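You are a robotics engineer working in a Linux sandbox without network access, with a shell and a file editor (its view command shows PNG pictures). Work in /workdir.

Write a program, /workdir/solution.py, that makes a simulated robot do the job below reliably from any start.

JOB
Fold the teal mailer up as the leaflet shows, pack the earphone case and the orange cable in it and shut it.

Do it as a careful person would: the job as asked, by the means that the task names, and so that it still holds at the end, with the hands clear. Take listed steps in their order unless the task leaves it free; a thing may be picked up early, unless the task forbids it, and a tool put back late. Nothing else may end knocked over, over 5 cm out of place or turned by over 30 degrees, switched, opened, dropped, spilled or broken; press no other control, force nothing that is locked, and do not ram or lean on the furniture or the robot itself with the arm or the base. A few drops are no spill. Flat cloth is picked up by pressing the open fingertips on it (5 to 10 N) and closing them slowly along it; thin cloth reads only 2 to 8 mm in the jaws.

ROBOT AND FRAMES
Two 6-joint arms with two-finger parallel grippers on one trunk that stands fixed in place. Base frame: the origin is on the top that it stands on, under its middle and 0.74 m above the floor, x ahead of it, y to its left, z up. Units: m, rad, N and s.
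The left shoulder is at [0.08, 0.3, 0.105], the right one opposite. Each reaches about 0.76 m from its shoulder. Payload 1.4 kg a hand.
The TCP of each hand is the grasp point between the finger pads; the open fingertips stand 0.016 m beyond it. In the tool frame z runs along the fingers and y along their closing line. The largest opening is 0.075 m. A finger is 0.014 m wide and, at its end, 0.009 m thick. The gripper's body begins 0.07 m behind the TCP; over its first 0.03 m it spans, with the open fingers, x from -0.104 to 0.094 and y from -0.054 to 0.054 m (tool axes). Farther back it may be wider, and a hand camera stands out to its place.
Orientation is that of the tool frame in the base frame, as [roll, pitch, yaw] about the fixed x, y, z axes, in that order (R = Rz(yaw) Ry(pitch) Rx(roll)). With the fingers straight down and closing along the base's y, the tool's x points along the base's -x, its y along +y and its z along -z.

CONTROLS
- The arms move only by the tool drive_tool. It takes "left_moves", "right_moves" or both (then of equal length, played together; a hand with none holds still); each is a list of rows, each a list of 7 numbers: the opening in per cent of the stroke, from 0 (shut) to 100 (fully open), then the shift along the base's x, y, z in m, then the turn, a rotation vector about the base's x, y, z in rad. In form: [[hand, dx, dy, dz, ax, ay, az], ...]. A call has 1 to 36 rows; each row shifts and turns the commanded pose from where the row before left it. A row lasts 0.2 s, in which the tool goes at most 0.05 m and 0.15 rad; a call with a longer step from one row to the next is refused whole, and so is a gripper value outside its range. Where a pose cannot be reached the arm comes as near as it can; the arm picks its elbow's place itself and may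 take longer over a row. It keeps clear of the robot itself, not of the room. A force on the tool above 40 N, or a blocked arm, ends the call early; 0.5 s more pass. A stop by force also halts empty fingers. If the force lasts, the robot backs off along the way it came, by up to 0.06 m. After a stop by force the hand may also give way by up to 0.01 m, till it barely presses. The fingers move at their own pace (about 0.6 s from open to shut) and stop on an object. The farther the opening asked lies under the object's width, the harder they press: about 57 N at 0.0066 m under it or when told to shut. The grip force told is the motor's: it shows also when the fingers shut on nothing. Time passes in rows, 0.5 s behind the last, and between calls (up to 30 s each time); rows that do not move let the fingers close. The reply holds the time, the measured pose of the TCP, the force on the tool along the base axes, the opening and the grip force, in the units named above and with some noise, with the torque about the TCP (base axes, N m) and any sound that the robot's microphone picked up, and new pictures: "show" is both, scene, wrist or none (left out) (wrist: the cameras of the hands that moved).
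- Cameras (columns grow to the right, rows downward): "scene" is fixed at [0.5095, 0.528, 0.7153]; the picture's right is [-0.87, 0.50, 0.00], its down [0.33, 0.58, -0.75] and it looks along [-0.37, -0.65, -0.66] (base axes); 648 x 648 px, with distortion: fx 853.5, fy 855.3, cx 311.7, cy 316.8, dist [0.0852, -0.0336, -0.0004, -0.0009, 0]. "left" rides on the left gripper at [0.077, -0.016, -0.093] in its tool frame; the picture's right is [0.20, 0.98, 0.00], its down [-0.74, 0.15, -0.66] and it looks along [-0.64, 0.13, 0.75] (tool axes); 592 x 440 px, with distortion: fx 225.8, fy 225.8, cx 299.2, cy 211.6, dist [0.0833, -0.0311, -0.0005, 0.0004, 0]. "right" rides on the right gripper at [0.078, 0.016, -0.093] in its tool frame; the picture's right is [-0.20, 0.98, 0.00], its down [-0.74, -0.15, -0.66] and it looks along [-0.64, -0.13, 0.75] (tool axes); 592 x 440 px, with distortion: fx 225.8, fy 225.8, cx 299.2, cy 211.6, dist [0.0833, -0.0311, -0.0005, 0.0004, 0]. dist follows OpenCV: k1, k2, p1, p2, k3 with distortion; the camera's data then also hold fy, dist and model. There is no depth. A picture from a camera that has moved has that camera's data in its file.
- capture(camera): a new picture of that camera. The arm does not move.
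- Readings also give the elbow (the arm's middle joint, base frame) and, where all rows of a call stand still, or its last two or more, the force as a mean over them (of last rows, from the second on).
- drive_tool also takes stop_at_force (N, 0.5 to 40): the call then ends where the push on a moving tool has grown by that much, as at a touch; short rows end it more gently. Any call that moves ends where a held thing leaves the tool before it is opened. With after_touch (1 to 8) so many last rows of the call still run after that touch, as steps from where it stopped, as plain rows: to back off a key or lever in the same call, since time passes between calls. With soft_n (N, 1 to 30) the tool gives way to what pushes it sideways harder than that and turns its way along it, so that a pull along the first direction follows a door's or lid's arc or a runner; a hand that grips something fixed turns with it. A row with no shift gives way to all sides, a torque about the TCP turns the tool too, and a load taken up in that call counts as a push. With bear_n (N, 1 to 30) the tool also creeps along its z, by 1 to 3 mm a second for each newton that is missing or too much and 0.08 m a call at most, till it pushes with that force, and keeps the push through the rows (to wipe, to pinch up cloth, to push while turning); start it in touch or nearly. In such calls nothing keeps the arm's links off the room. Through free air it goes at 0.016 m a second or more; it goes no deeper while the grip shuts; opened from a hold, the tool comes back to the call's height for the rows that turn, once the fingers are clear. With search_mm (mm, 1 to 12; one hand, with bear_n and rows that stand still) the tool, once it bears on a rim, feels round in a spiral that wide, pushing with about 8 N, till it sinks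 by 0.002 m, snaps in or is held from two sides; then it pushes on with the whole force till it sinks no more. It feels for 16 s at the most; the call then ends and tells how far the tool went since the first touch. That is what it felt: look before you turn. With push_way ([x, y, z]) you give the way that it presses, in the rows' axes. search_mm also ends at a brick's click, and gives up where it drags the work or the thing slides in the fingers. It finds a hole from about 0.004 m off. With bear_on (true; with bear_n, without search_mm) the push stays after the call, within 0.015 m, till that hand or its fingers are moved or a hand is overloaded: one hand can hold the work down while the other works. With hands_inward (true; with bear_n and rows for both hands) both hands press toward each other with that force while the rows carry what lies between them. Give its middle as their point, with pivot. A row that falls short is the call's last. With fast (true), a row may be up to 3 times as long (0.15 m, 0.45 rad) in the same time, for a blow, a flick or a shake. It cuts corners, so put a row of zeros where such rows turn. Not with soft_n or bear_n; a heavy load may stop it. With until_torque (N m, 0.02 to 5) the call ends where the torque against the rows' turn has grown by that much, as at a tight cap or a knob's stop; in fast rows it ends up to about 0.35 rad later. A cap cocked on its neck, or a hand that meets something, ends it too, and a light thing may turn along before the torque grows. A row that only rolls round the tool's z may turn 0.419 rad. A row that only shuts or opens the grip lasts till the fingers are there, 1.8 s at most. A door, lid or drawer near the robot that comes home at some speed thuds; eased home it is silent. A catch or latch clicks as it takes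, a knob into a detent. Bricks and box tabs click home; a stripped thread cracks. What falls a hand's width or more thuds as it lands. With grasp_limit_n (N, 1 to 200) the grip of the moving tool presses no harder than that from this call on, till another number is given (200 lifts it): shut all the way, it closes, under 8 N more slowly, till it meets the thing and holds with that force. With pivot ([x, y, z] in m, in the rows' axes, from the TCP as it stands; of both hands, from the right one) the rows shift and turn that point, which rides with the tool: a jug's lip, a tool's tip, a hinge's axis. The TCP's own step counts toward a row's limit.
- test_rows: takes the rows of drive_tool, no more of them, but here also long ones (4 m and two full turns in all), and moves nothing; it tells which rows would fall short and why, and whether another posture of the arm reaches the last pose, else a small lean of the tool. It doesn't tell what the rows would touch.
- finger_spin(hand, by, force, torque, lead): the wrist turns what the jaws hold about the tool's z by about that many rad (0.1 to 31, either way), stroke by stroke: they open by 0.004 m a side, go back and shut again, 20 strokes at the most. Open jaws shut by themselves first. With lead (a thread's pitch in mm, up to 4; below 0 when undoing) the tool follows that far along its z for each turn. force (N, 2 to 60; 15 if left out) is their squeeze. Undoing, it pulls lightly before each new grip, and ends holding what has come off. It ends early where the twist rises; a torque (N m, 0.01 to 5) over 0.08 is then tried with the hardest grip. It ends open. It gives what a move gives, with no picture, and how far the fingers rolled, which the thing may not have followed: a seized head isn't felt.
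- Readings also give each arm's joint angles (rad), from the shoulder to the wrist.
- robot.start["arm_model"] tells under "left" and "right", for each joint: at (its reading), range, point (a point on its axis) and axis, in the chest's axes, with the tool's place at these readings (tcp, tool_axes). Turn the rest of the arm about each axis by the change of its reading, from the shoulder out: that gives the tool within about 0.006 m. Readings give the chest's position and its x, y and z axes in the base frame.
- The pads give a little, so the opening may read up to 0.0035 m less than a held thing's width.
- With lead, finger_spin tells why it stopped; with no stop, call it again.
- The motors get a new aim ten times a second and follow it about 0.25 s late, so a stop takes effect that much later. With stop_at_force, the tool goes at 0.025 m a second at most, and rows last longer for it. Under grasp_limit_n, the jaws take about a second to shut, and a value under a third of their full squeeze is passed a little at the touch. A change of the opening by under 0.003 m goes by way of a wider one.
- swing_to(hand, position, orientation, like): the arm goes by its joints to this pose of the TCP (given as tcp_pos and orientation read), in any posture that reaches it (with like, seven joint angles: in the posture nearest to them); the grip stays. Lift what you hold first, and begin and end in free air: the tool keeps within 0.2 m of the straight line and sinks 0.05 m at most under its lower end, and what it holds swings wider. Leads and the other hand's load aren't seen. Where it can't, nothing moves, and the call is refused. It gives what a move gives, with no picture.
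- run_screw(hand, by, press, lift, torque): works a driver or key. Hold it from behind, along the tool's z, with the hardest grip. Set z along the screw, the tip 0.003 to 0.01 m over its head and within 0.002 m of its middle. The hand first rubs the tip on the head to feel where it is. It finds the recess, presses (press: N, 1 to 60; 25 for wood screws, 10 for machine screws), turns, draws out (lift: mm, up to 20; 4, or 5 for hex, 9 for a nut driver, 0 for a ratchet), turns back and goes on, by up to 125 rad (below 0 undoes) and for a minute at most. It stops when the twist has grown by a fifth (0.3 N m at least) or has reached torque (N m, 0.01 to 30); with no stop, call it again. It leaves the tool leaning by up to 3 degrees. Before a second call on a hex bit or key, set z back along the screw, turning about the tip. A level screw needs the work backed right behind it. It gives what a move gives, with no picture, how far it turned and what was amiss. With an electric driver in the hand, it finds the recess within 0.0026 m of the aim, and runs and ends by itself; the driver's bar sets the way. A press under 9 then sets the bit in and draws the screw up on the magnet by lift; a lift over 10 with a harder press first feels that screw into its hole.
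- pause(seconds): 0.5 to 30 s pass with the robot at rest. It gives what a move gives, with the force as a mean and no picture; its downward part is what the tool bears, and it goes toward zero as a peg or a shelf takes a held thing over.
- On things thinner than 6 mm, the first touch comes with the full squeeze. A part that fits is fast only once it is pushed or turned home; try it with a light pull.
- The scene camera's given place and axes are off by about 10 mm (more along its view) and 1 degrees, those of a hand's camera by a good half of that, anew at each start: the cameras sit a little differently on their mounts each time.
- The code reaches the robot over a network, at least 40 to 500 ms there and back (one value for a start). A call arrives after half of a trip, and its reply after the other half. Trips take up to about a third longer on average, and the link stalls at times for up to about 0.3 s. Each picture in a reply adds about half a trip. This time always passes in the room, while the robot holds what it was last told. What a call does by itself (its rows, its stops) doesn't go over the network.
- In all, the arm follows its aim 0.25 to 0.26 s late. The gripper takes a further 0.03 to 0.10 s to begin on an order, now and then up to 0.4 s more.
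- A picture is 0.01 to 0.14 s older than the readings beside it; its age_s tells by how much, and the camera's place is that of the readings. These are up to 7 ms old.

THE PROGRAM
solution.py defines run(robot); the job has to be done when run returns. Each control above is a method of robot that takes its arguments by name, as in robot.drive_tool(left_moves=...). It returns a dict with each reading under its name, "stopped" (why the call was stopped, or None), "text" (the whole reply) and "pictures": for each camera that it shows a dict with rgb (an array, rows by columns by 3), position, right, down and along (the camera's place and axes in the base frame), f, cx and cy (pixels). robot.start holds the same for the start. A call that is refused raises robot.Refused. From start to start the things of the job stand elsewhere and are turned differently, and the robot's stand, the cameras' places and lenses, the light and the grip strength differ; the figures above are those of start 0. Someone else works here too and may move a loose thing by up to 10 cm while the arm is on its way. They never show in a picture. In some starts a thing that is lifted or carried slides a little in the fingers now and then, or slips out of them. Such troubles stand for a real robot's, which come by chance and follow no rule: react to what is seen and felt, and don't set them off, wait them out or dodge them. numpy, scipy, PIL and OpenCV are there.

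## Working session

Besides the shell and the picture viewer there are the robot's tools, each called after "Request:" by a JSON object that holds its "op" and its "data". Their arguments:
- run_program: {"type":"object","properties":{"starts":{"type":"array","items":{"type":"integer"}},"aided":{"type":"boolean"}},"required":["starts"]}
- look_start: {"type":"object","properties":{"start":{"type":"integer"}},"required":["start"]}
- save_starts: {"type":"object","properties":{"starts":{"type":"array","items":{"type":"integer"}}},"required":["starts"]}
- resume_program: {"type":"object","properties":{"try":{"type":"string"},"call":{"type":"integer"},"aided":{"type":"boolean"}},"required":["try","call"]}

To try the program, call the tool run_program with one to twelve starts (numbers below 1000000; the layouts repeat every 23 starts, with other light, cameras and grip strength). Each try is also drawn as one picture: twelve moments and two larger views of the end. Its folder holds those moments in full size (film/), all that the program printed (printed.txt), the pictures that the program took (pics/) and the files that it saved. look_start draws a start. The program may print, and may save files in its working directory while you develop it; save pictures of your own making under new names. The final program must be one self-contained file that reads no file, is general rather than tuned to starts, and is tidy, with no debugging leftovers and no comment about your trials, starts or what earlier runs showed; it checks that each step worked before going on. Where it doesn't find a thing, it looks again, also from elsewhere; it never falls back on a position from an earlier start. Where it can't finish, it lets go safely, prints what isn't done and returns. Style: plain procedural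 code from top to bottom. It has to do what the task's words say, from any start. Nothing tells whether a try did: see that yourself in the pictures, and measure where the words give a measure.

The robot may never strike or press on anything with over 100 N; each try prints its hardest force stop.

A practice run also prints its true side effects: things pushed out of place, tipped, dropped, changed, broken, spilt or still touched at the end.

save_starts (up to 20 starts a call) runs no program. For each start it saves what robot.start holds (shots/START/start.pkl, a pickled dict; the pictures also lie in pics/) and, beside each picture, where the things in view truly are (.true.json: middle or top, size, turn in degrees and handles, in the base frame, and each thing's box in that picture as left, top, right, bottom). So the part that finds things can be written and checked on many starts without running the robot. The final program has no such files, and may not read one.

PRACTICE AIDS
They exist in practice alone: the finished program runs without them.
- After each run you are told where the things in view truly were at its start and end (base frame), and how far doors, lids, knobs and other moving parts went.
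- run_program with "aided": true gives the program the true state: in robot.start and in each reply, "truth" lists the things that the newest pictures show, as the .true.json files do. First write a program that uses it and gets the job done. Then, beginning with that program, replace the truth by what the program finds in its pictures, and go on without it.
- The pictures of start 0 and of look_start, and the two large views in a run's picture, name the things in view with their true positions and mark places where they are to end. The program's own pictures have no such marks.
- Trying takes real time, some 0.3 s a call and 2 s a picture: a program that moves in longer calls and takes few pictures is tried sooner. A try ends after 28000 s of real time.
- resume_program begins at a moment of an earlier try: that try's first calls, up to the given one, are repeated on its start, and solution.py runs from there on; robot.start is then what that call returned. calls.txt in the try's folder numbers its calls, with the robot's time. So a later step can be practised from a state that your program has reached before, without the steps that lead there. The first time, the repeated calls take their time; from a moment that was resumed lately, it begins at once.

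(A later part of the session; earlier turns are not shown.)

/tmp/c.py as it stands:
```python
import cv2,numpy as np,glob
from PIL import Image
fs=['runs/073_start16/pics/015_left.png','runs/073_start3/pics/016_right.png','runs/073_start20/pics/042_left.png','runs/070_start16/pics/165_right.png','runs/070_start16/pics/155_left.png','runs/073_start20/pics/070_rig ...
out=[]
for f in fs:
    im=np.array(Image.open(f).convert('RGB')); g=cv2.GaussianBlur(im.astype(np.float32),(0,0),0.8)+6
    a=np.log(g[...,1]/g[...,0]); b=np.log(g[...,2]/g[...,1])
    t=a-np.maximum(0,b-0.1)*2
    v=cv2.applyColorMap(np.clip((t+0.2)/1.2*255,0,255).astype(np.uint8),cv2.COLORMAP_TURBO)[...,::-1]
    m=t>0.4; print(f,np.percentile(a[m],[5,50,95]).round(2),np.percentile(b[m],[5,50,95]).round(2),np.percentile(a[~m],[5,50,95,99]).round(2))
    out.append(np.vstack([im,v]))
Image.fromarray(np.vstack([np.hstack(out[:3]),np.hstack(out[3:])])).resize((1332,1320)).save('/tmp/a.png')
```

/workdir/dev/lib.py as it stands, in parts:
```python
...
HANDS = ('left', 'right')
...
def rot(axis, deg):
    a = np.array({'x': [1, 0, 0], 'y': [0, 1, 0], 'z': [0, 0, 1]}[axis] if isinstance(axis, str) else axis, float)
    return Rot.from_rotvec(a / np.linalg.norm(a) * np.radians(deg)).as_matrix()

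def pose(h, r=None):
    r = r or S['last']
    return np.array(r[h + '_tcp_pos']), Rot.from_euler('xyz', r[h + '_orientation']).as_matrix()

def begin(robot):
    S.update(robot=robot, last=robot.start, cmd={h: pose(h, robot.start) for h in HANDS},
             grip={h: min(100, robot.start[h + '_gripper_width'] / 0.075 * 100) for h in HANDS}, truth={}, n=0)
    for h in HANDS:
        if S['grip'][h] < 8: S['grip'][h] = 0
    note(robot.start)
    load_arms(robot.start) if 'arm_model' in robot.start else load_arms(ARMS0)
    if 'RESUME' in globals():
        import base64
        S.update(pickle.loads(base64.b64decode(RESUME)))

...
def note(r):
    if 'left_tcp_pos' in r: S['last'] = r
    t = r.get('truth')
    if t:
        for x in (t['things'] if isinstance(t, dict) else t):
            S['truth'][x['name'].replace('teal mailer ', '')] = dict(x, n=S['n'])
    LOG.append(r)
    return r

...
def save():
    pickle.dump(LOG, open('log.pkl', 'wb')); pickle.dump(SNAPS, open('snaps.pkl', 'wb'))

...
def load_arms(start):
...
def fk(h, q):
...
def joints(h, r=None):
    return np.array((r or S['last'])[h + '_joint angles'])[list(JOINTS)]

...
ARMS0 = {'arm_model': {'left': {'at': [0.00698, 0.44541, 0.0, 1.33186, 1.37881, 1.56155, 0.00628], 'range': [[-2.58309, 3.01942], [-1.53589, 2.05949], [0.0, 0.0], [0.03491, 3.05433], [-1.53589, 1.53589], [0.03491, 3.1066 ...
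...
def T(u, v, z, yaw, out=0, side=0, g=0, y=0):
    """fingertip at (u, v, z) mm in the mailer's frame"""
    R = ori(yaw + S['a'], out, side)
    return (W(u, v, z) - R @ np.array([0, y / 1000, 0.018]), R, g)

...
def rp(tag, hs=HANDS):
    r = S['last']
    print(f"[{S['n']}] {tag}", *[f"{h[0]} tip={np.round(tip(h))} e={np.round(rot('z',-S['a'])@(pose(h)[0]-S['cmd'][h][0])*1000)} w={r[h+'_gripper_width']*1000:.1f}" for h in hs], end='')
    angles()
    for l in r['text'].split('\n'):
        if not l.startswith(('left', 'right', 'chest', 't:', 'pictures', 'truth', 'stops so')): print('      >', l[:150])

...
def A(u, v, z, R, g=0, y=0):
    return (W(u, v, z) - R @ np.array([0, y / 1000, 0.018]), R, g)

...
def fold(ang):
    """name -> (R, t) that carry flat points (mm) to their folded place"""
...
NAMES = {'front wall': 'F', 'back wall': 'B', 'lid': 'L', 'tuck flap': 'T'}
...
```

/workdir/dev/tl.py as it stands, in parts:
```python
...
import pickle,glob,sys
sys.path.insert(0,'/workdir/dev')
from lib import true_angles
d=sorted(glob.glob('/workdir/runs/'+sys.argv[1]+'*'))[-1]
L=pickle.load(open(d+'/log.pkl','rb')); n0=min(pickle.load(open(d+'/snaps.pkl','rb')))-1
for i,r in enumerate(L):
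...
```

View /tmp/a.png

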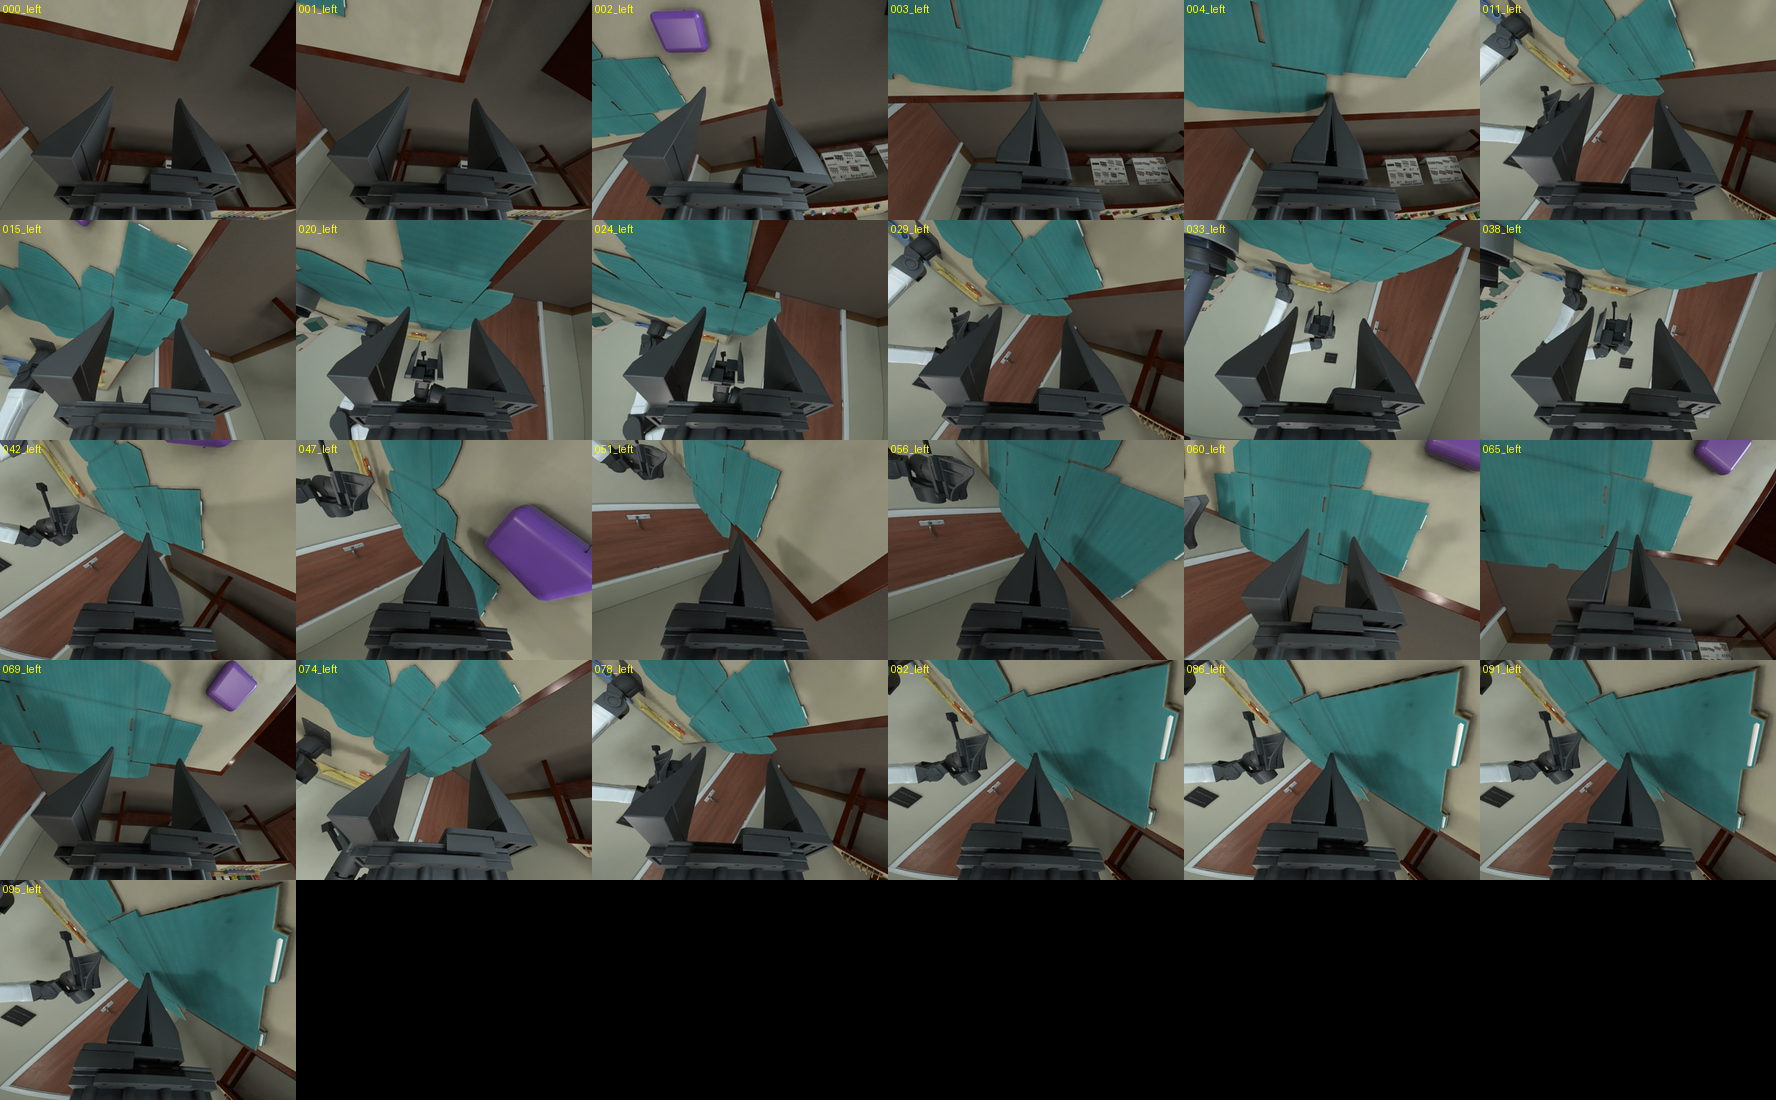

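```bash
cd /workdir; sed -i "s#'runs/073_start20/pics/042_left.png'#sorted(glob.glob('runs/073_start20/pics/*_left.png'))[12]#; s#'runs/073_start20/pics/070_right.png'#sorted(glob.glob('runs/073_start20/pics/*_right.png'))[18]#" /tmp/c.py; python3 /tmp/c.py && cat $(ls runs/073_start20/pics/*_right.json | tail -1)
```

```text
runs/073_start16/pics/015_left.png [0.62 0.73 0.79] [0.02 0.04 0.05] [-0.22  0.08  0.2   0.28]
runs/073_start3/pics/016_right.png [0.57 0.65 0.72] [-0.05 -0.03 -0.02] [-0.7  -0.05  0.09  0.22]
runs/073_start20/pics/044_left.png [0.54 0.63 0.69] [-0.06 -0.05 -0.04] [-0.43 -0.05  0.05  0.12]
runs/070_start16/pics/165_right.png [0.63 0.79 0.88] [-0.09  0.01  0.04] [-0.62 -0.02  0.11  0.2 ]
runs/070_start16/pics/155_left.png [0.58 0.75 1.04] [0.02 0.03 0.12] [-0.25  0.05  0.2   0.26]
runs/073_start20/pics/072_right.png [0.6  0.68 0.74] [-0.05 -0.04 -0.03] [-0.38 -0.02  0.14  0.18]
{"position": [0.2313, -0.2309, 0.0464], "right": [-0.4591, 0.5266, 0.7155], "down": [0.6497, -0.3502, 0.6746], "along": [0.6059, 0.7747, -0.1814], "f": 225.8, "cx": 299.2, "cy": 211.6, "fy": 225.8, "dist": [0.0833, -0.0311, -0.0005, 0.0004, 0], "model": "radial", "age_s": 0.102}
```

View /tmp/a.png

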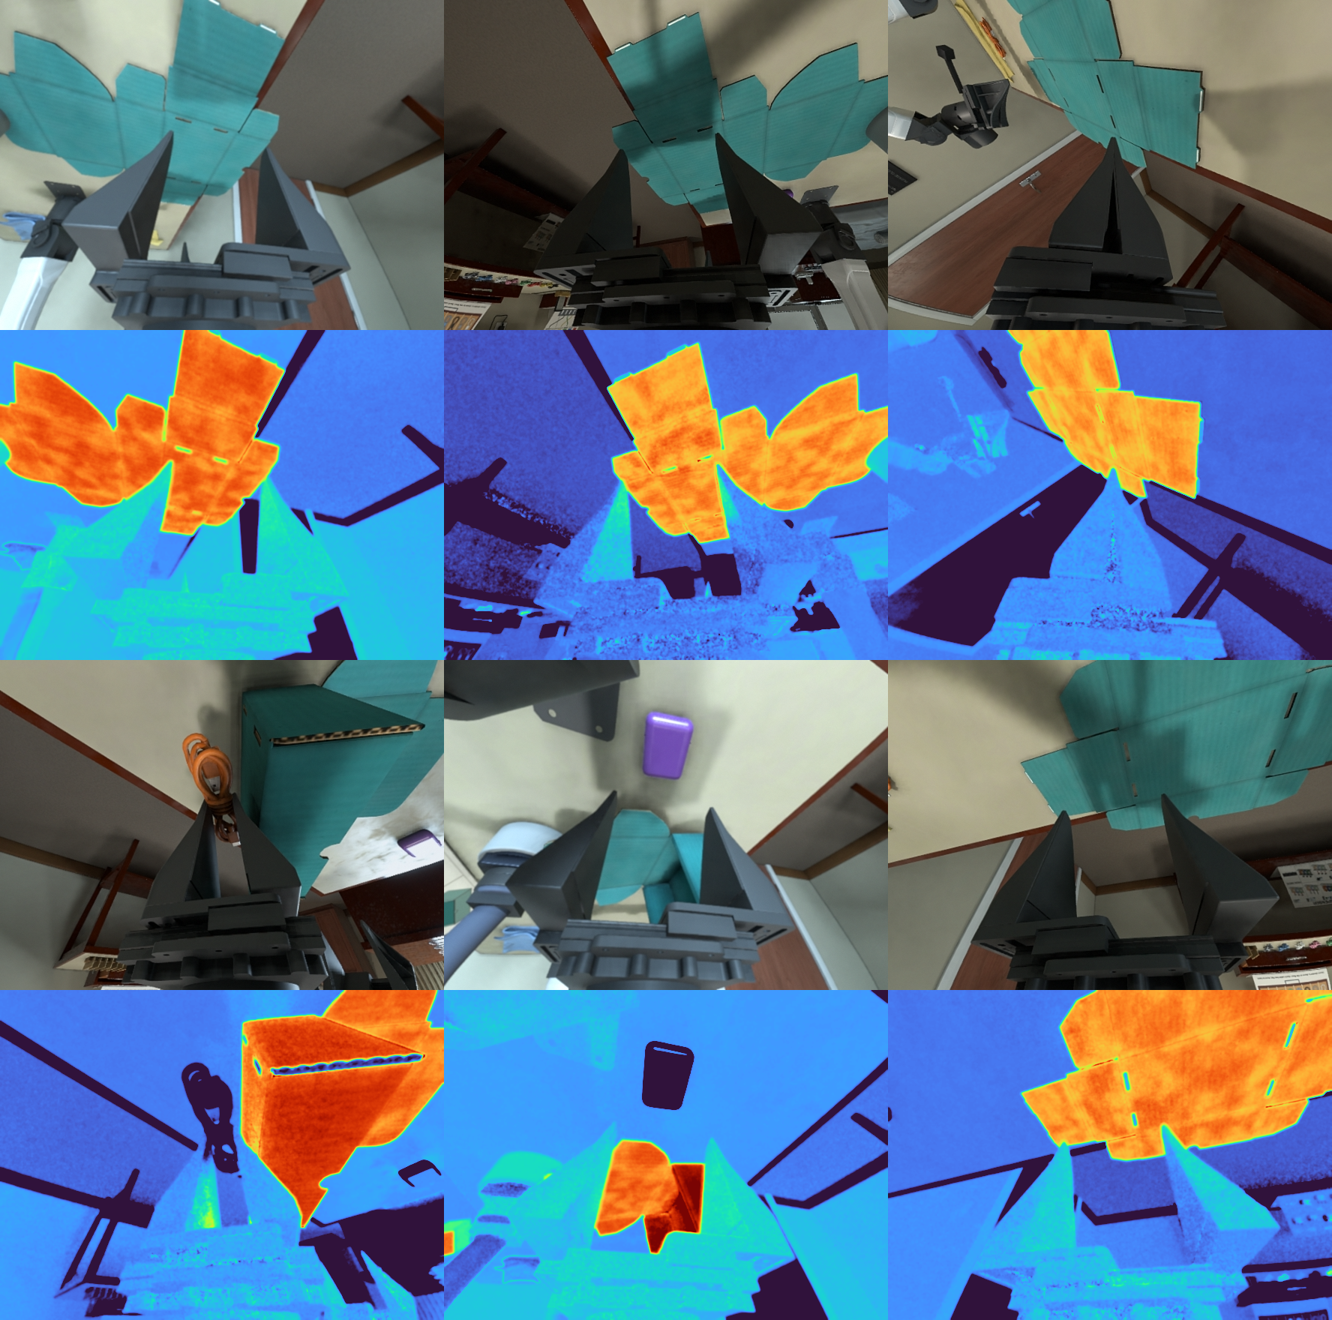

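```bash
cd /workdir; cat > dev/v0.py <<'E'
import sys,pickle,glob; sys.path.insert(0,'/workdir/dev')
from lib import *
from PIL import Image
import lib
PANELS=lib.PANELS
NP=list(PANELS)
def build():
    global FLAT,EP,EN,EK
    FLAT=np.full((420*2,470*2),-1,np.int8); P=[];N=[];K=[]
    for k,n in enumerate(NP):
        o=np.array(PANELS[n][3],float)
        cv2.fillPoly(FLAT,[np.round((o[:,::-1]+[235,295])*2*8).astype(np.int32)],k,shift=3)
        area=np.sum(o[:,0]*np.roll(o[:,1],-1)-o[:,1]*np.roll(o[:,0],-1))
        for a,b in zip(o,np.roll(o,-1,0)):
            L=np.linalg.norm(b-a); m=max(1,int(L/4))
            for f in (np.arange(m)+.5)/m: P.append(a+(b-a)*f); N.append(np.sign(area)*np.array([b[1]-a[1],a[0]-b[0]])/L); K.append(k)
    EP,EN,EK=np.array(P),np.array(N),np.array(K)
build()
def placed(box,ang):
    F=fold(ang); Rz=rot('z',box[2])
    return np.array([Rz@F[n][0] for n in NP]),np.array([Rz@F[n][1]+[box[0],box[1],0] for n in NP])
def cast(Rs,ts,o,D):
    ol=np.einsum('kji,kj->ki',Rs,o-ts); dl=np.einsum('kji,nj->kni',Rs,D)
    z=np.where(ol[:,2]>1.5,3.,0.)
    with np.errstate(all='ignore'): t=(z-ol[:,2])[:,None]/dl[...,2]
    q=np.nan_to_num(ol[:,None,:2]+t[...,None]*dl[...,:2]); i=np.clip(np.round((q+[295,235])*2),0,[839,939]).astype(int)
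    t[(FLAT[i[...,0],i[...,1]]!=np.arange(len(Rs))[:,None])|~(t>0)]=np.inf
    return t.min(0),t.argmin(0)
def view(c):
    v=dict(o=np.array(c['position'])*1000,A=Rot.from_matrix(np.array([c['right'],c['down'],c['along']]).T).as_matrix(),f=np.array([c['f'],c['fy']]),c=np.array([c['cx'],c['cy']]),dist=c['dist'],rgb=c['rgb'])
    g=cv2.GaussianBlur(c['rgb'].astype(np.float32),(0,0),0.8)+6
    v['teal']=np.log(g[...,1]/g[...,0])-2*np.maximum(0,np.log(g[...,2]/g[...,1])-0.15); v['lin']=g[...,1]-g[...,0]; v['block']=np.zeros(g.shape[:2],np.uint8)
    return v
def proj(v,P,o=None,A=None):
    d=(P-(v['o'] if o is None else o))@(v['A'] if A is None else A)
    z=np.maximum(d[...,2:],1); n=d[...,:2]/z; r=np.minimum((n*n).sum(-1,keepdims=True),2.2)
    return n*(1+v['dist'][0]*r+v['dist'][1]*r*r)*v['f']+v['c']
def block(v,p,R,w):
    for s in (1,-1):
        Q=np.array([(x,s*(w/2+y),z) for x,y,z in ((7,0,17),(7,4,17),(-7,0,17),(-7,4,17),(13,0,-62),(13,24,-62),(-50,0,-62),(-50,24,-62),(8,12,-10))],float)
        cv2.fillConvexPoly(v['block'],cv2.convexHull(proj(v,Q@R.T+p).astype(np.int32)),1)
    Q=np.array([(x,y,z) for x in(-40,16) for y in (-54,54) for z in (-60,-110)],float)
    cv2.fillConvexPoly(v['block'],cv2.convexHull(proj(v,Q@R.T+p).astype(np.int32)),1)
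    v['block']=cv2.dilate(v['block'],np.ones((21,21),np.uint8))
def samp(im,uv): return cv2.remap(im,uv[...,0].astype(np.float32),uv[...,1].astype(np.float32),cv2.INTER_LINEAR,borderMode=cv2.BORDER_REPLICATE)
def outline(v,Rs,ts,o,A):
    z=np.where(np.einsum('kj,kj->k',Rs[:,:,2],o-ts)>1.5,3.,0.)[EK]
    Q=np.c_[EP,z]; P=np.einsum('nij,nj->ni',Rs[EK],Q)+ts[EK]; N=np.einsum('nij,nj->ni',Rs[EK][:,:,:2],EN); Tn=np.cross(Rs[EK][:,:,2],N)
    uv=proj(v,P,o,A); t=proj(v,P+Tn,o,A)-uv; n=np.c_[t[:,1],-t[:,0]]; ln=np.linalg.norm(n,axis=1); n/=ln[:,None]+1e-9
    k=((proj(v,P+N,o,A)-uv)*n).sum(1); n*=np.sign(k)[:,None]
    H,Wd=v['teal'].shape; dep=(P-o)@A[:,2]
    ok=(dep>25)&(uv>4).all(1)&(uv<[Wd-5,H-5]).all(1)&(np.abs(k)>0.06)
    i=np.flatnonzero(ok); side=np.cross(P[i]-o,Tn[i]); side/=np.linalg.norm(side,axis=1)[:,None]; side*=np.sign((side*N[i]).sum(1))[:,None]
    d_in,k_in=cast(Rs,ts,o,P[i]-N[i]*1.0-o); d_out,k_out=cast(Rs,ts,o,P[i]+side*np.maximum(2.0,3*dep[i]/v['f'][0])[:,None]-o)
    vis=(d_in>0.99)&np.isfinite(d_in); i=i[vis]
    return i,Q[i],uv[i],n[i],np.isinf(d_out[vis]),ln[i]
def measure(v,uv,n,reach):
    if not len(uv): return np.zeros(0),np.zeros(0,bool)
    s=np.arange(-reach-3,reach+4.); L=uv[:,None]+s[:,None]*n[:,None]
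    t=samp(v['teal'],L)>0.4; lin=samp(v['lin'],L); bl=samp(v['block'],L)>0
    g=lin[:,1:-3]*0; g=(lin[:,2:-4]-lin[:,4:-2])/(lin[:,:-6]+8).clip(8)
    H,Wd=v['teal'].shape; inside=(L>1).all(-1)&(L<[Wd-2,H-2]).all(-1)
    ok=t[:,:-6]&~t[:,6:]&~bl[:,3:-3]&inside[:,6:]
    sc=np.where(ok,np.clip(g,0,1),0)*(1-0.5*np.abs(s[3:-3])/reach); j=sc.argmax(1); r=np.arange(len(j))
    G=np.pad(lin[:,2:-4]-lin[:,4:-2],((0,0),(1,1)),'edge'); a,b,c=G[r,j],G[r,j+1],G[r,j+2]
    off=s[3:-3][j]+np.clip(0.5*(a-c)/np.minimum(a-2*b+c,-1e-3),-1,1)
    return off,(sc[r,j]>0.1)&~bl[:,reach+3]
def fit_cam(v,box,ang,sig=(10,10,10,4,4,4),x=None,reaches=(45,35,25,18,12,8,5,4,4)):
    Rs,ts=placed(box,ang); x=np.zeros(6) if x is None else x.copy(); sig=np.array(sig,float)
    cam=lambda x:(v['o']+x[:3],Rot.from_rotvec(np.radians(x[3:])).as_matrix()@v['A'])
    for R in reaches:
        i,Q,uv,n,sil,ln=outline(v,Rs,ts,*cam(x)); off,ok=measure(v,uv,n,R); ok&=sil
        P=(np.einsum('nij,nj->ni',Rs[EK[i]],Q)+ts[EK[i]])[ok]; n_,uv_,off_=n[ok],uv[ok],off[ok]; w0=np.minimum(1,ln[ok]/1.5)
        J=np.stack([((proj(v,P,*cam(x+0.01*e))-uv_)*n_).sum(1)/0.01 for e in np.eye(6)],1)
        dx=np.zeros(6); s=max(R/5,0.8)
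        for _ in range(6):
            r=off_-J@dx; w=w0/(1+(r/s)**2)/(2*s)**2
            Hs=J.T@(J*w[:,None])+np.diag(sig**-2); dx=np.linalg.solve(Hs,J.T@(w*off_)-x/sig**2)
        x+=dx
    return dict(x=x,H=Hs-np.diag(sig**-2),cov=np.linalg.inv(Hs),n=int(ok.sum()),of=int(sil.sum()),med=float(np.median(np.abs(r))) if len(r) else 9,uv=uv,sil=sil,ok=ok,i=i[ok],r=r,cam=cam(x),k=ln)
def draw(v,f):
    im=v['rgb'].copy(); im[v['block']>0]//=2
    for p,s,o in zip(f['uv'],f['sil'],f['ok']): cv2.circle(im,tuple(np.round(p).astype(int)),1,(255,255,0) if o else (255,0,0) if s else (0,0,255),-1)
    return im
def true_box(things):
    d={NAMES.get(t['name'].replace('teal mailer ',''),t['name']):t for t in things}; m=d['teal mailer']
    return np.array([m['centre'][0]*1000,m['centre'][1]*1000,m['yaw']-90.]),d
def load(run):
    out=[]; last=None; things=None
    for r in pickle.load(open(run+'/log.pkl','rb')):
        if 'left_tcp_pos' in r: last=r
        t=r.get('truth'); t=t['things'] if isinstance(t,dict) else t
        if t and any(x['name']=='teal mailer' for x in t): things=t
        for h,c in r.get('pictures',{}).items():
            v=view(c); v.update(h=h,things=things,r=last)
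            if h!='scene':
                p,R=pose(h,last); v.update(p=p*1000,R=R,q=joints(h,last),w=last[h+'_gripper_width']*1000); block(v,v['p'],R,v['w'])
            out.append(v)
    return out
def sheet(ims,c=4,s=0.75):
    ims=[cv2.resize(i,(int(592*s),int(440*s)),interpolation=cv2.INTER_AREA) for i in ims]; ims+=[ims[0]*0]*(-len(ims)%c)
    Image.fromarray(np.vstack([np.hstack(ims[i:i+c]) for i in range(0,len(ims),c)])).save('/tmp/a.png')
E
cat > /tmp/t.py <<'E'
import sys,time; sys.path.insert(0,'/workdir/dev')
from v0 import *
V=[v for v in load('runs/073_start16') if v['h']=='left'][3:]
ims=[]
for v in V:
    t=time.time(); box,d=true_box(v['things']); f=fit_cam(v,box,{})
    print(np.round(f['x'],1),np.round(np.sqrt(np.diag(f['cov'])),1),f['n'],f['of'],round(f['med'],2),round(time.time()-t,2)); ims.append(draw(v,f))
sheet(ims[:12]+ims[12:20:2],4)
E
python3 /tmp/t.py
```

```text
[-8.4 -1.9 -1.9 -0.1 -3.  -0.8] [2.1 1.3 1.1 0.4 0.8 0.2] 90 90 0.13 0.12
[-7.5 -1.7 -2.2  0.3 -3.2 -1. ] [1.2 1.6 0.8 0.4 0.6 0.3] 74 86 0.13 0.11
[-0.2  5.8 -6.5  1.6 -3.3 -1.1] [0.7 0.4 1.  0.1 0.2 0.2] 257 300 0.27 0.33
[ 0.7  0.9  2.3  0.2 -3.4 -0.8] [0.7 0.5 0.7 0.1 0.2 0.1] 278 376 0.41 0.38
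[ 2.5  1.9  1.4  0.7 -3.7 -0.6] [0.5 0.5 0.4 0.1 0.1 0.2] 255 350 0.27 0.37
[ 2.   1.5  1.5  0.8 -3.8 -0.7] [0.4 0.5 0.4 0.1 0.1 0.2] 224 313 0.26 0.35
[-0.5  5.9 -6.3  1.6 -3.4 -1.1] [0.7 0.4 1.  0.1 0.2 0.2] 257 298 0.28 0.33
[ 5.1  6.5 -1.7  1.8 -3.5 -0.8] [1.6 0.9 0.8 0.1 0.1 0.3] 278 297 0.2 0.33
[ 3.   3.4  0.6  1.  -3.8  0.4] [5.9 2.8 1.6 0.3 0.2 0.8] 239 258 0.13 0.31
[-2.5  6.5 -8.5  2.  -3.3 -1.4] [0.8 0.5 0.8 0.1 0.2 0.2] 241 309 0.23 0.33
[-6.5  4.8 -8.7  1.9 -3.4 -0.6] [0.9 0.7 0.6 0.1 0.2 0.2] 195 326 0.25 0.34
[ -9.8   4.7 -10.5   2.5  -3.2  -1.9] [0.9 1.4 1.9 0.2 0.3 0.3] 186 210 0.2 0.25
[-9.1  1.9 -9.1  1.8 -3.2 -0.4] [0.6 0.4 0.6 0.1 0.3 0.2] 155 207 0.32 0.28
[-8.9  3.2 -6.4  1.1 -3.9 -1.6] [0.7 0.5 0.7 0.1 0.2 0.1] 199 258 0.26 0.3
[-6.2  0.2 -2.   0.1 -2.9 -1.5] [3.3 1.  1.9 0.3 0.9 0.2] 109 159 0.16 0.22
[-10.6  -0.3  -3.9   0.2  -3.8  -1.4] [1.8 1.4 2.  0.2 0.5 0.2] 144 196 0.24 0.26
[-1.4  2.7 -2.1  0.3 -3.8 -0.9] [0.9 0.7 0.8 0.2 0.2 0.1] 238 310 0.26 0.36
[-0.5  5.9 -6.3  1.6 -3.3 -1. ] [0.7 0.4 1.  0.1 0.2 0.2] 257 296 0.29 0.34
[-2.4  4.1 -6.   1.5 -3.6 -0.2] [0.2 0.1 0.4 0.1 0.1 0.1] 178 266 0.18 0.32
[-3.1  3.6 -4.9  0.9 -3.3 -0.3] [0.2 0.2 0.4 0.1 0.1 0.1] 173 263 0.21 0.29
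[-2.9  2.6 -2.5  0.3 -3.7 -0.5] [0.2 0.2 0.4 0.1 0.1 0.1] 173 264 0.24 0.25
[-3.5  4.3 -6.2  1.5 -3.4  0.1] [0.2 0.2 0.4 0.1 0.2 0.1] 174 263 0.22 0.26
```

View /tmp/a.png

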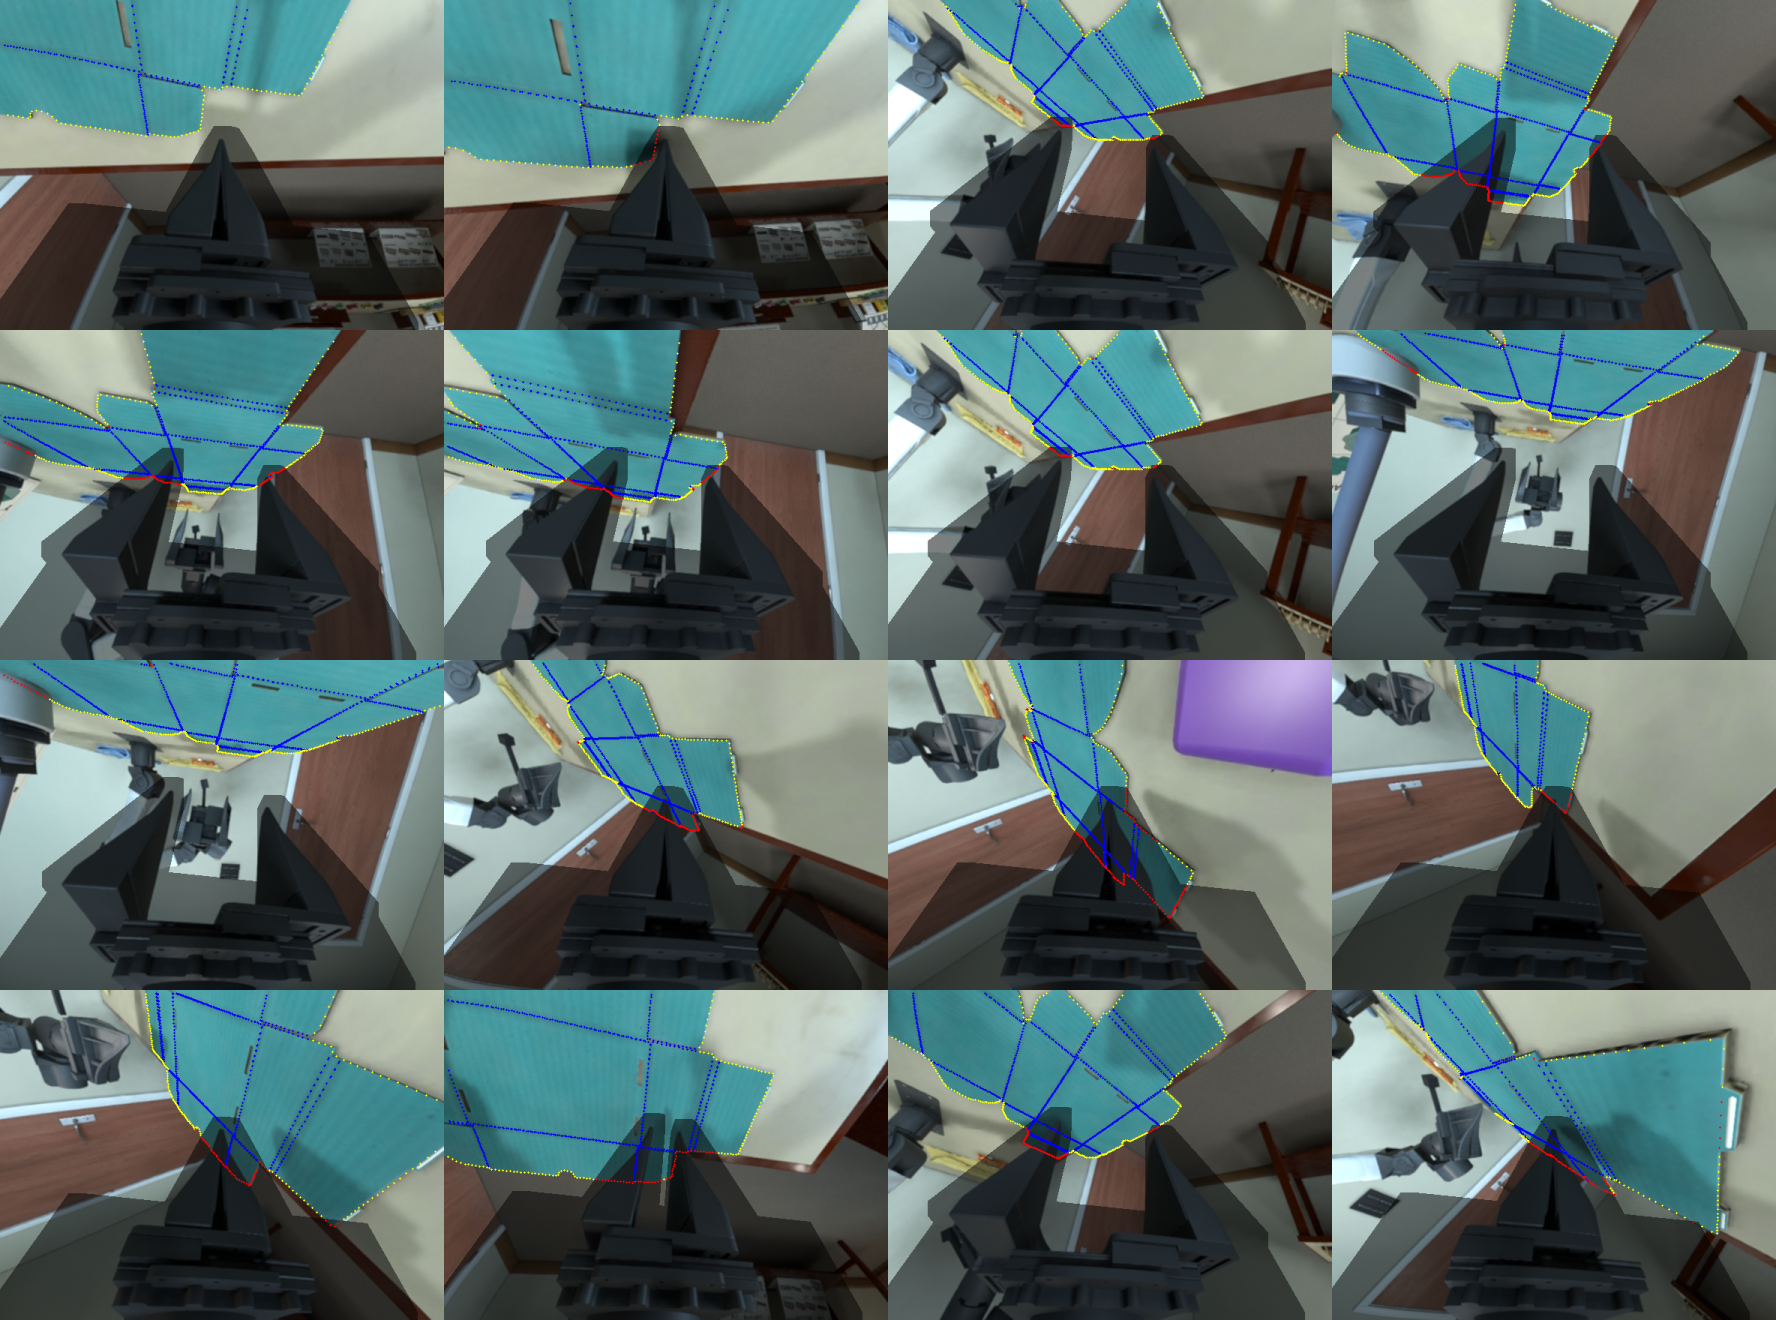

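```bash
cd /workdir; cat >> dev/v0.py <<'E'
def true_box(things):
    d={NAMES.get(t['name'].replace('teal mailer ',''),t['name']):t for t in things}; m=d['teal mailer']
    b=np.array([m['centre'][0]*1000,m['centre'][1]*1000,m['yaw']-90.])
    for a,c in (('Il','Ir'),('Ol','Or')):
        if a in d and c in d and abs(d['Ol']['now'] if 'Ol' in d else 9)<2 and abs(d['Or']['now'] if 'Or' in d else 9)<2:
            e=np.array(d[a]['centre'])-d[c]['centre']; b[2]=np.degrees(np.arctan2(-e[0],e[1])); break
    return b,d
E
cat > /tmp/t.py <<'E'
import sys,time; sys.path.insert(0,'/workdir/dev')
from v0 import *
out=[]
for s in (16,3,12,20):
  V=[v for v in load(f'runs/073_start{s}') if v['h']!='scene']
  best=max((v['things'] for v in V[10:]),key=len); 
  for k,v in enumerate(V):
    if k<6: continue
    box,d=true_box(v['things'] if k<10 else best); f=fit_cam(v,box,{})
    out.append(dict(s=s,h=v['h'],k=k,q=v['q'],p=v['p'],R=v['R'],o=v['o'],x=f['x'],H=f['H'],med=f['med'],n=f['n'],of=f['of'],r=v['r'],box=box))
    if f['med']>0.5 or f['n']<0.5*f['of']: print(s,v['h'],k,f['med'],f['n'],f['of'])
pickle.dump(out,open('/tmp/cal.pkl','wb'))
E
python3 /tmp/t.py
cat > /tmp/t2.py <<'E'
import sys,time; sys.path.insert(0,'/workdir/dev')
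from v0 import *
load_arms(ARMS0)
D=[d for d in pickle.load(open('/tmp/cal.pkl','rb')) if d['med']<0.5 and d['n']>0.5*d['of']]
def feats(d):
    p,R,pts,axs=fk(d['h'],d['q']); pts=pts*1000; p=p*1000
    J=np.vstack([np.cross(axs,d['o']-pts).T*np.pi/180,axs.T])
    Mo=np.zeros((6,6)); Mo[:3,:3]=R; Mo[3:,3:]=R
    masses=[(1,1.2,(pts[1]+pts[2])/2),(2,1.0,(pts[2]+pts[3])/2),(3,0.4,pts[4]),(4,0.35,pts[5]),(5,0.7,p-R[:,2]*100-R[:,0]*10)]
    tau=np.array([sum(m*9.81*np.cross(c-pts[i],[0,0,-1])@axs[i]/1000 for k,m,c in masses if k>=i) for i in range(6)])
    return J,Mo,tau
for d in D: d['J'],d['M'],d['tau']=feats(d)
def solve(G,extra,show=False):
    cols=[];Hs=0;g=0; rows=[]
    for d in G:
        A=np.c_[d['J'],d['M'],extra(d)]; Wm=np.linalg.inv(np.linalg.inv(d['H']+np.eye(6)*1e-3)+d['J']@d['J'].T*0.15**2+np.eye(6)*0.01); rows.append((A,Wm)); Hs=Hs+A.T@Wm@A; g=g+A.T@Wm@d['x']
    pr=np.r_[[2]*6,[5]*3,[.6]*3,[3]*(len(g)-12)]; th=np.linalg.solve(Hs+np.diag(pr**-2.),g)
    res=[];
    for d,(A,Wm) in zip(G,rows):
        e=np.linalg.solve(d['H']+np.diag([.1]*3+[1.]*3),d['H']@(d['x']-A@th)); tipe=e[:3]+np.cross(np.radians(e[3:]),d['p']+d['R'][:,2]*16-d['o']); res.append(np.r_[tipe,e[3:]])
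        if show: print(d['k'],np.round(res[-1],1),np.round(d['tau'],2))
    return th,np.array(res)
if __name__=='__main__':
  for name,extra in (('off',lambda d:np.zeros((6,0))),('flex',lambda d:(d['J']*d['tau'])[:,1:]),('play',lambda d:(d['J']*np.tanh(d['tau']/0.1))[:,3:])):
    print(name)
    for s in (16,3,12,20):
      for h in HANDS:
        G=[d for d in D if d['s']==s and d['h']==h and not 44<=d['k']<48 and d['k'] not in(8,9)]
        th,res=solve(G,extra); print(s,h[0],len(G),np.round(th[:6],1),np.round(th[6:9],1),np.round(th[9:12],1),np.round(th[12:],2),'rms',np.round(np.sqrt((res**2).mean(0)),1))
  solve([d for d in D if d['s']==16 and d['h']=='left'],lambda d:(d['J']*d['tau'])[:,1:],True)
E
python3 /tmp/t2.py
```

```text
16 right 31 0.5280046495600011 149 201
off
16 l 19 [ 1.2 -2.1  2.9 -3.9  1.7  0.3] [ 3.   1.5 -5.4] [-0.3 -0.2 -0.1] [] rms [1.7 1.2 2.  0.2 0.4 0.3]
16 r 18 [ 0.1 -2.3  3.3 -4.  -2.2 -1.8] [-0.6  0.8 -5.2] [-0.1 -0.4 -0.3] [] rms [1.9 1.2 2.2 0.3 0.4 0.2]
3 l 19 [-0.1 -0.4  0.5 -0.7 -0.1 -1.7] [ 1.5 -0.5 -2.9] [0.4 0.3 0.1] [] rms [0.9 0.6 0.6 0.1 0.2 0.1]
3 r 19 [ 0.1  1.4 -1.4  1.4  1.8 -0.7] [3.8 1.4 0.6] [ 0.3 -0.  -0.1] [] rms [1.3 1.8 1.7 0.2 0.3 0.1]
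12 l 19 [-0.3  1.  -0.9  1.3  0.7 -0.7] [-1.5  2.4  3.2] [-0.4  0.1 -0. ] [] rms [1.1 2.  2.  0.2 0.3 0.2]
12 r 19 [-1.  -0.7  1.5 -1.6 -2.  -0.1] [-0.5 -0.1 -4.8] [-0.   0.4 -0. ] [] rms [1.5 0.6 0.9 0.1 0.2 0.1]
20 l 19 [-0.2 -1.5  2.3 -2.8 -1.3  3.2] [-4.   1.3  0.7] [ 0.4 -0.2 -0.3] [] rms [1.3 0.9 1.8 0.1 0.3 0.2]
20 r 19 [ 1.2 -1.2  1.9 -2.9  2.2  4.5] [ 2.8  1.  -0.1] [ 0.3 -0.2  0.4] [] rms [1.7 0.9 1.7 0.2 0.3 0.3]
flex
16 l 19 [ 1.  -3.2  3.9 -3.5  1.5  0.3] [ 3.6  1.3 -3.9] [-0.3 -0.2 -0.1] [ 0.18 -0.29  0.41  0.74  3.15] rms [1.5 1.3 1.  0.3 0.3 0.3]
16 r 18 [ 0.1 -4.1  2.1 -3.8 -2.2 -1.6] [-0.3  0.2 -4.4] [-0.1 -0.5 -0.2] [0.3  0.25 0.24 0.22 2.32] rms [1.4 1.3 1.2 0.3 0.4 0.2]
3 l 19 [-0.  -0.4 -0.4 -0.8 -0.2 -1.7] [ 1.6 -0.2 -3. ] [0.4 0.4 0.1] [-0.02  0.19  0.21  0.37 -0.77] rms [0.7 0.6 0.6 0.1 0.2 0.1]
3 r 19 [ 0.3  2.  -3.3  1.1  1.6 -0.8] [ 3.5  0.6 -0.4] [ 0.3  0.  -0.1] [-0.13  0.48  0.14  0.34 -3.16] rms [0.8 1.8 0.8 0.2 0.2 0.2]
12 l 19 [-0.2  2.  -1.7  1.   0.6 -0.9] [-1.8  2.7  2.1] [-0.5  0.2 -0. ] [-0.18  0.24  0.18 -0.2  -3.49] rms [0.8 2.1 0.7 0.3 0.3 0.2]
12 r 19 [-0.8 -1.7 -0.9 -1.6 -2.1  0.1] [-0.1 -0.9 -5. ] [-0.1  0.4  0. ] [0.16 0.54 0.12 0.22 0.76] rms [0.8 0.5 0.6 0.1 0.3 0.1]
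20 l 19 [-0.3 -2.8  2.  -2.5 -1.6  3.3] [-3.5  1.7  1.7] [ 0.4 -0.1 -0.3] [0.2  0.03 0.53 0.88 1.58] rms [0.8 0.8 0.9 0.1 0.2 0.2]
20 r 19 [ 1.1 -2.5  1.4 -2.6  1.8  4.5] [3.2 0.7 0.9] [ 0.3 -0.2  0.4] [0.22 0.09 0.51 1.11 0.81] rms [1.4 0.9 0.9 0.2 0.3 0.3]
play
16 l 19 [ 1.1 -2.1  2.7 -3.7  1.6  0.4] [ 3.2  1.1 -4.7] [-0.3 -0.2 -0.1] [0.02 0.12 0.57] rms [1.6 1.2 2.  0.2 0.4 0.3]
16 r 18 [ 0.  -2.2  3.1 -3.8 -2.2 -1.7] [-0.5  1.2 -4.7] [-0.1 -0.5 -0.3] [-0.04  0.06  0.49] rms [1.8 1.2 2.2 0.3 0.4 0.2]
3 l 19 [-0.1 -0.4  0.4 -0.7 -0.2 -1.7] [ 1.7 -0.3 -2.8] [0.4 0.4 0.1] [ 0.13  0.09 -0.06] rms [0.8 0.6 0.6 0.1 0.1 0.1]
3 r 19 [ 0.2  1.3 -1.4  1.4  1.5 -0.9] [4.2 0.9 0.4] [ 0.4  0.1 -0.1] [ 0.25  0.08 -0.44] rms [1.2 1.8 1.7 0.2 0.2 0.2]
12 l 19 [-0.3  0.9 -0.8  1.1  0.6 -0.9] [-1.3  3.1  2.9] [-0.5  0.2 -0. ] [ 0.24 -0.04 -0.56] rms [0.9 2.  1.9 0.2 0.3 0.2]
12 r 19 [-1.  -0.6  1.3 -1.4 -2.1 -0.1] [-0.2  0.  -4.4] [ 0.   0.4 -0. ] [0.12 0.07 0.26] rms [1.4 0.6 0.8 0.1 0.2 0.1]
20 l 19 [-0.3 -1.5  2.1 -2.5 -1.5  3.3] [-3.7  1.   1.4] [ 0.4 -0.2 -0.3] [0.11 0.2  0.4 ] rms [1.1 0.9 1.8 0.1 0.3 0.2]
20 r 19 [ 1.2 -1.2  1.8 -2.7  1.9  4.5] [3.1 1.  0.4] [ 0.4 -0.2  0.4] [0.17 0.26 0.19] rms [1.6 0.9 1.6 0.2 0.2 0.3]
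7 [-2.3 -2.3  0.1  0.1  0.4 -0.3] [ 0.    7.87  4.67 -0.06  0.11  0.  ]
9 [-1.1 -0.3  0.1  0.6  0.1 -0. ] [ 0.    8.29  4.48 -0.1   0.09  0.01]
10 [-0.6  0.3 -1.1 -0.1  0.  -0. ] [ 0.    5.19  4.74 -0.03  0.28 -0.11]
12 [-1.  -0.8  0.4  0.5  0.4 -0.1] [ 0.    5.48  4.98  0.16 -0.09 -0.01]
14 [-0.6 -1.9 -0.1  0.4 -0.1 -0.1] [ 0.    4.68  5.09  0.41  0.15 -0.  ]
16 [-0.6 -0.9  0.1  0.3 -0.6 -0.1] [ 0.    6.98  4.85  0.27  0.16 -0.02]
18 [-0.9  0.4 -0.9 -0.1 -0.  -0.1] [ 0.    5.26  4.75 -0.02  0.27 -0.1 ]
20 [ 1.5 -0.2  2.5  0.2 -0.1  0.2] [0.   2.73 4.92 0.12 0.39 0.  ]
22 [ 2.1 -0.9  2.   0.5 -0.1  0.4] [0.   2.52 5.39 0.69 0.34 0.  ]
24 [ 0.6  0.6 -0.4 -0.1 -0.  -0.1] [ 0.    4.76  4.3  -0.2   0.34 -0.15]
26 [ 1.9 -0.1  0.6  0.   0.2  0.4] [ 0.    3.32  3.91 -0.04  0.45 -0.19]
28 [-1.3  2.9 -1.  -0.1 -0.7 -0. ] [ 0.    7.09  3.49 -0.69  0.36 -0.2 ]
30 [ 1.4  0.6 -1.8 -0.1 -0.   0.6] [ 0.    6.26  4.18  0.03  0.5  -0.2 ]
32 [-0.3  0.6 -0.7 -0.1 -0.6  0.1] [ 0.    8.11  4.11 -0.53  0.31 -0.12]
34 [-1.1 -0.5  1.  -0.4  0.2 -0.1] [ 0.    8.42  4.39 -0.42  0.17 -0.  ]
36 [-3.  -1.4  0.1  0.4  0.1 -0.4] [ 0.    6.25  4.79 -0.04  0.14 -0.  ]
38 [-1.5 -0.9 -0.7  0.3  0.1 -0.3] [ 0.    5.1   5.03  0.22  0.05 -0.04]
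40 [-0.8  0.4 -0.9 -0.1  0.  -0. ] [ 0.    5.14  4.77  0.    0.28 -0.1 ]
42 [ 2.3  1.  -0.8  0.3 -0.2  0.5] [ 0.    5.71  4.18  0.28  0.39 -0.14]
44 [ 1.3  0.   0.9 -0.3 -0.   0.4] [ 0.    5.71  4.14  0.29  0.39 -0.14]
46 [ 1.4 -1.6  4.9 -1.  -0.5  0.1] [ 0.    5.76  4.09  0.27  0.38 -0.14]
48 [ 1.6  2.5 -1.1  0.2 -0.1  0.7] [ 0.    5.74  4.16  0.28  0.4  -0.15]
```

```bash
cd /workdir; cat > /tmp/t3.py <<'E'
import sys; sys.path.insert(0,'/tmp')
from t2 import *
ims=[]; rows=[]
for s in (16,3,12,20):
  V=load(f'runs/073_start{s}')
  for h in HANDS:
    G=[d for d in D if d['s']==s and d['h']==h and not 44<=d['k']<48 and d['k'] not in(8,9)]
    th,res=solve(G,lambda d:(d['J']*d['tau'])[:,1:4])
    O=[v for v in V if v['h']==h and v['w']>74]
    mx=np.max([cv2.GaussianBlur(v['rgb'].astype(np.float32),(0,0),0.7)[...,1] for v in O],0); v=O[0]
    o=v['o']+v['R']@th[6:9]; A=Rot.from_rotvec(np.radians(v['R']@th[9:12])).as_matrix()@v['A']
    for sg in (1,-1):
        P=v['p']+v['R']@np.array([3,sg*(v['w']/2+1.5),16]); uv=proj(v,P,o,A); uv0=proj(v,P)
        x,y=np.round(uv0).astype(int); win=mx[y-25:y+25,x-25:x+25]
        th_=(np.median(win[:8])+np.percentile(win[-8:],10))/2; ys,xs=np.nonzero(win<th_); top=ys.min(); ap=np.array([xs[ys<=top+2].mean()+x-25,top+y-25])
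        print(s,h[0],sg,np.round(ap-uv0,1),np.round(ap-uv,1),round(float(np.median(win[:8]))),round(float(np.percentile(win[-8:],10))))
        im=cv2.resize(np.dstack([win]*3).astype(np.uint8),None,fx=4,fy=4,interpolation=cv2.INTER_CUBIC)
        for q,c in ((uv,(255,0,0)),(uv0,(0,0,255)),(ap,(0,255,0))): cv2.circle(im,tuple(((q-[x-25,y-25])*4+2).astype(int)),3,c,-1)
        ims.append(im)
Image.fromarray(np.vstack([np.hstack(ims[i:i+8]) for i in (0,8)])).save('/tmp/a.png')
E
python3 /tmp/t3.py
```

```text
16 l 1 [-7.4 -0.8] [0.6 0.9] 189 60
16 l -1 [-5.2 -0.2] [-2.1  0.6] 191 99
16 r 1 [-5.4 -4.5] [-2.7  2.1] 155 53
16 r -1 [-8.  -3.1] [-8.5  3.7] 152 64
3 l 1 [ 0.9 -0.6] [ 1.1 -1.5] 117 28
3 l -1 [ 3.4 -2.2] [ 0.2 -3.5] 144 35
3 r 1 [-0.5  1.2] [ 0.6 -4.5] 155 32
3 r -1 [0.2 1.2] [-1.2 -3.1] 135 32
12 l 1 [-2.9 -2.3] [-0.2 -2.5] 144 45
12 l -1 [-7.  -2.9] [-0.1 -3.1] 148 69
12 r 1 [ 1.1 -2.5] [1.1 1.2] 133 43
12 r -1 [-0.5 -2.1] [-4.2  1.8] 125 50
20 l 1 [ 4.5 -1.6] [4.7 2.2] 141 38
20 l -1 [-3.2 -4.7] [0.5 1.3] 158 45
20 r 1 [2.2 6.9] [0.6 3. ] 152 40
20 r -1 [-2.   6.2] [-5.4  2.5] 161 43
```

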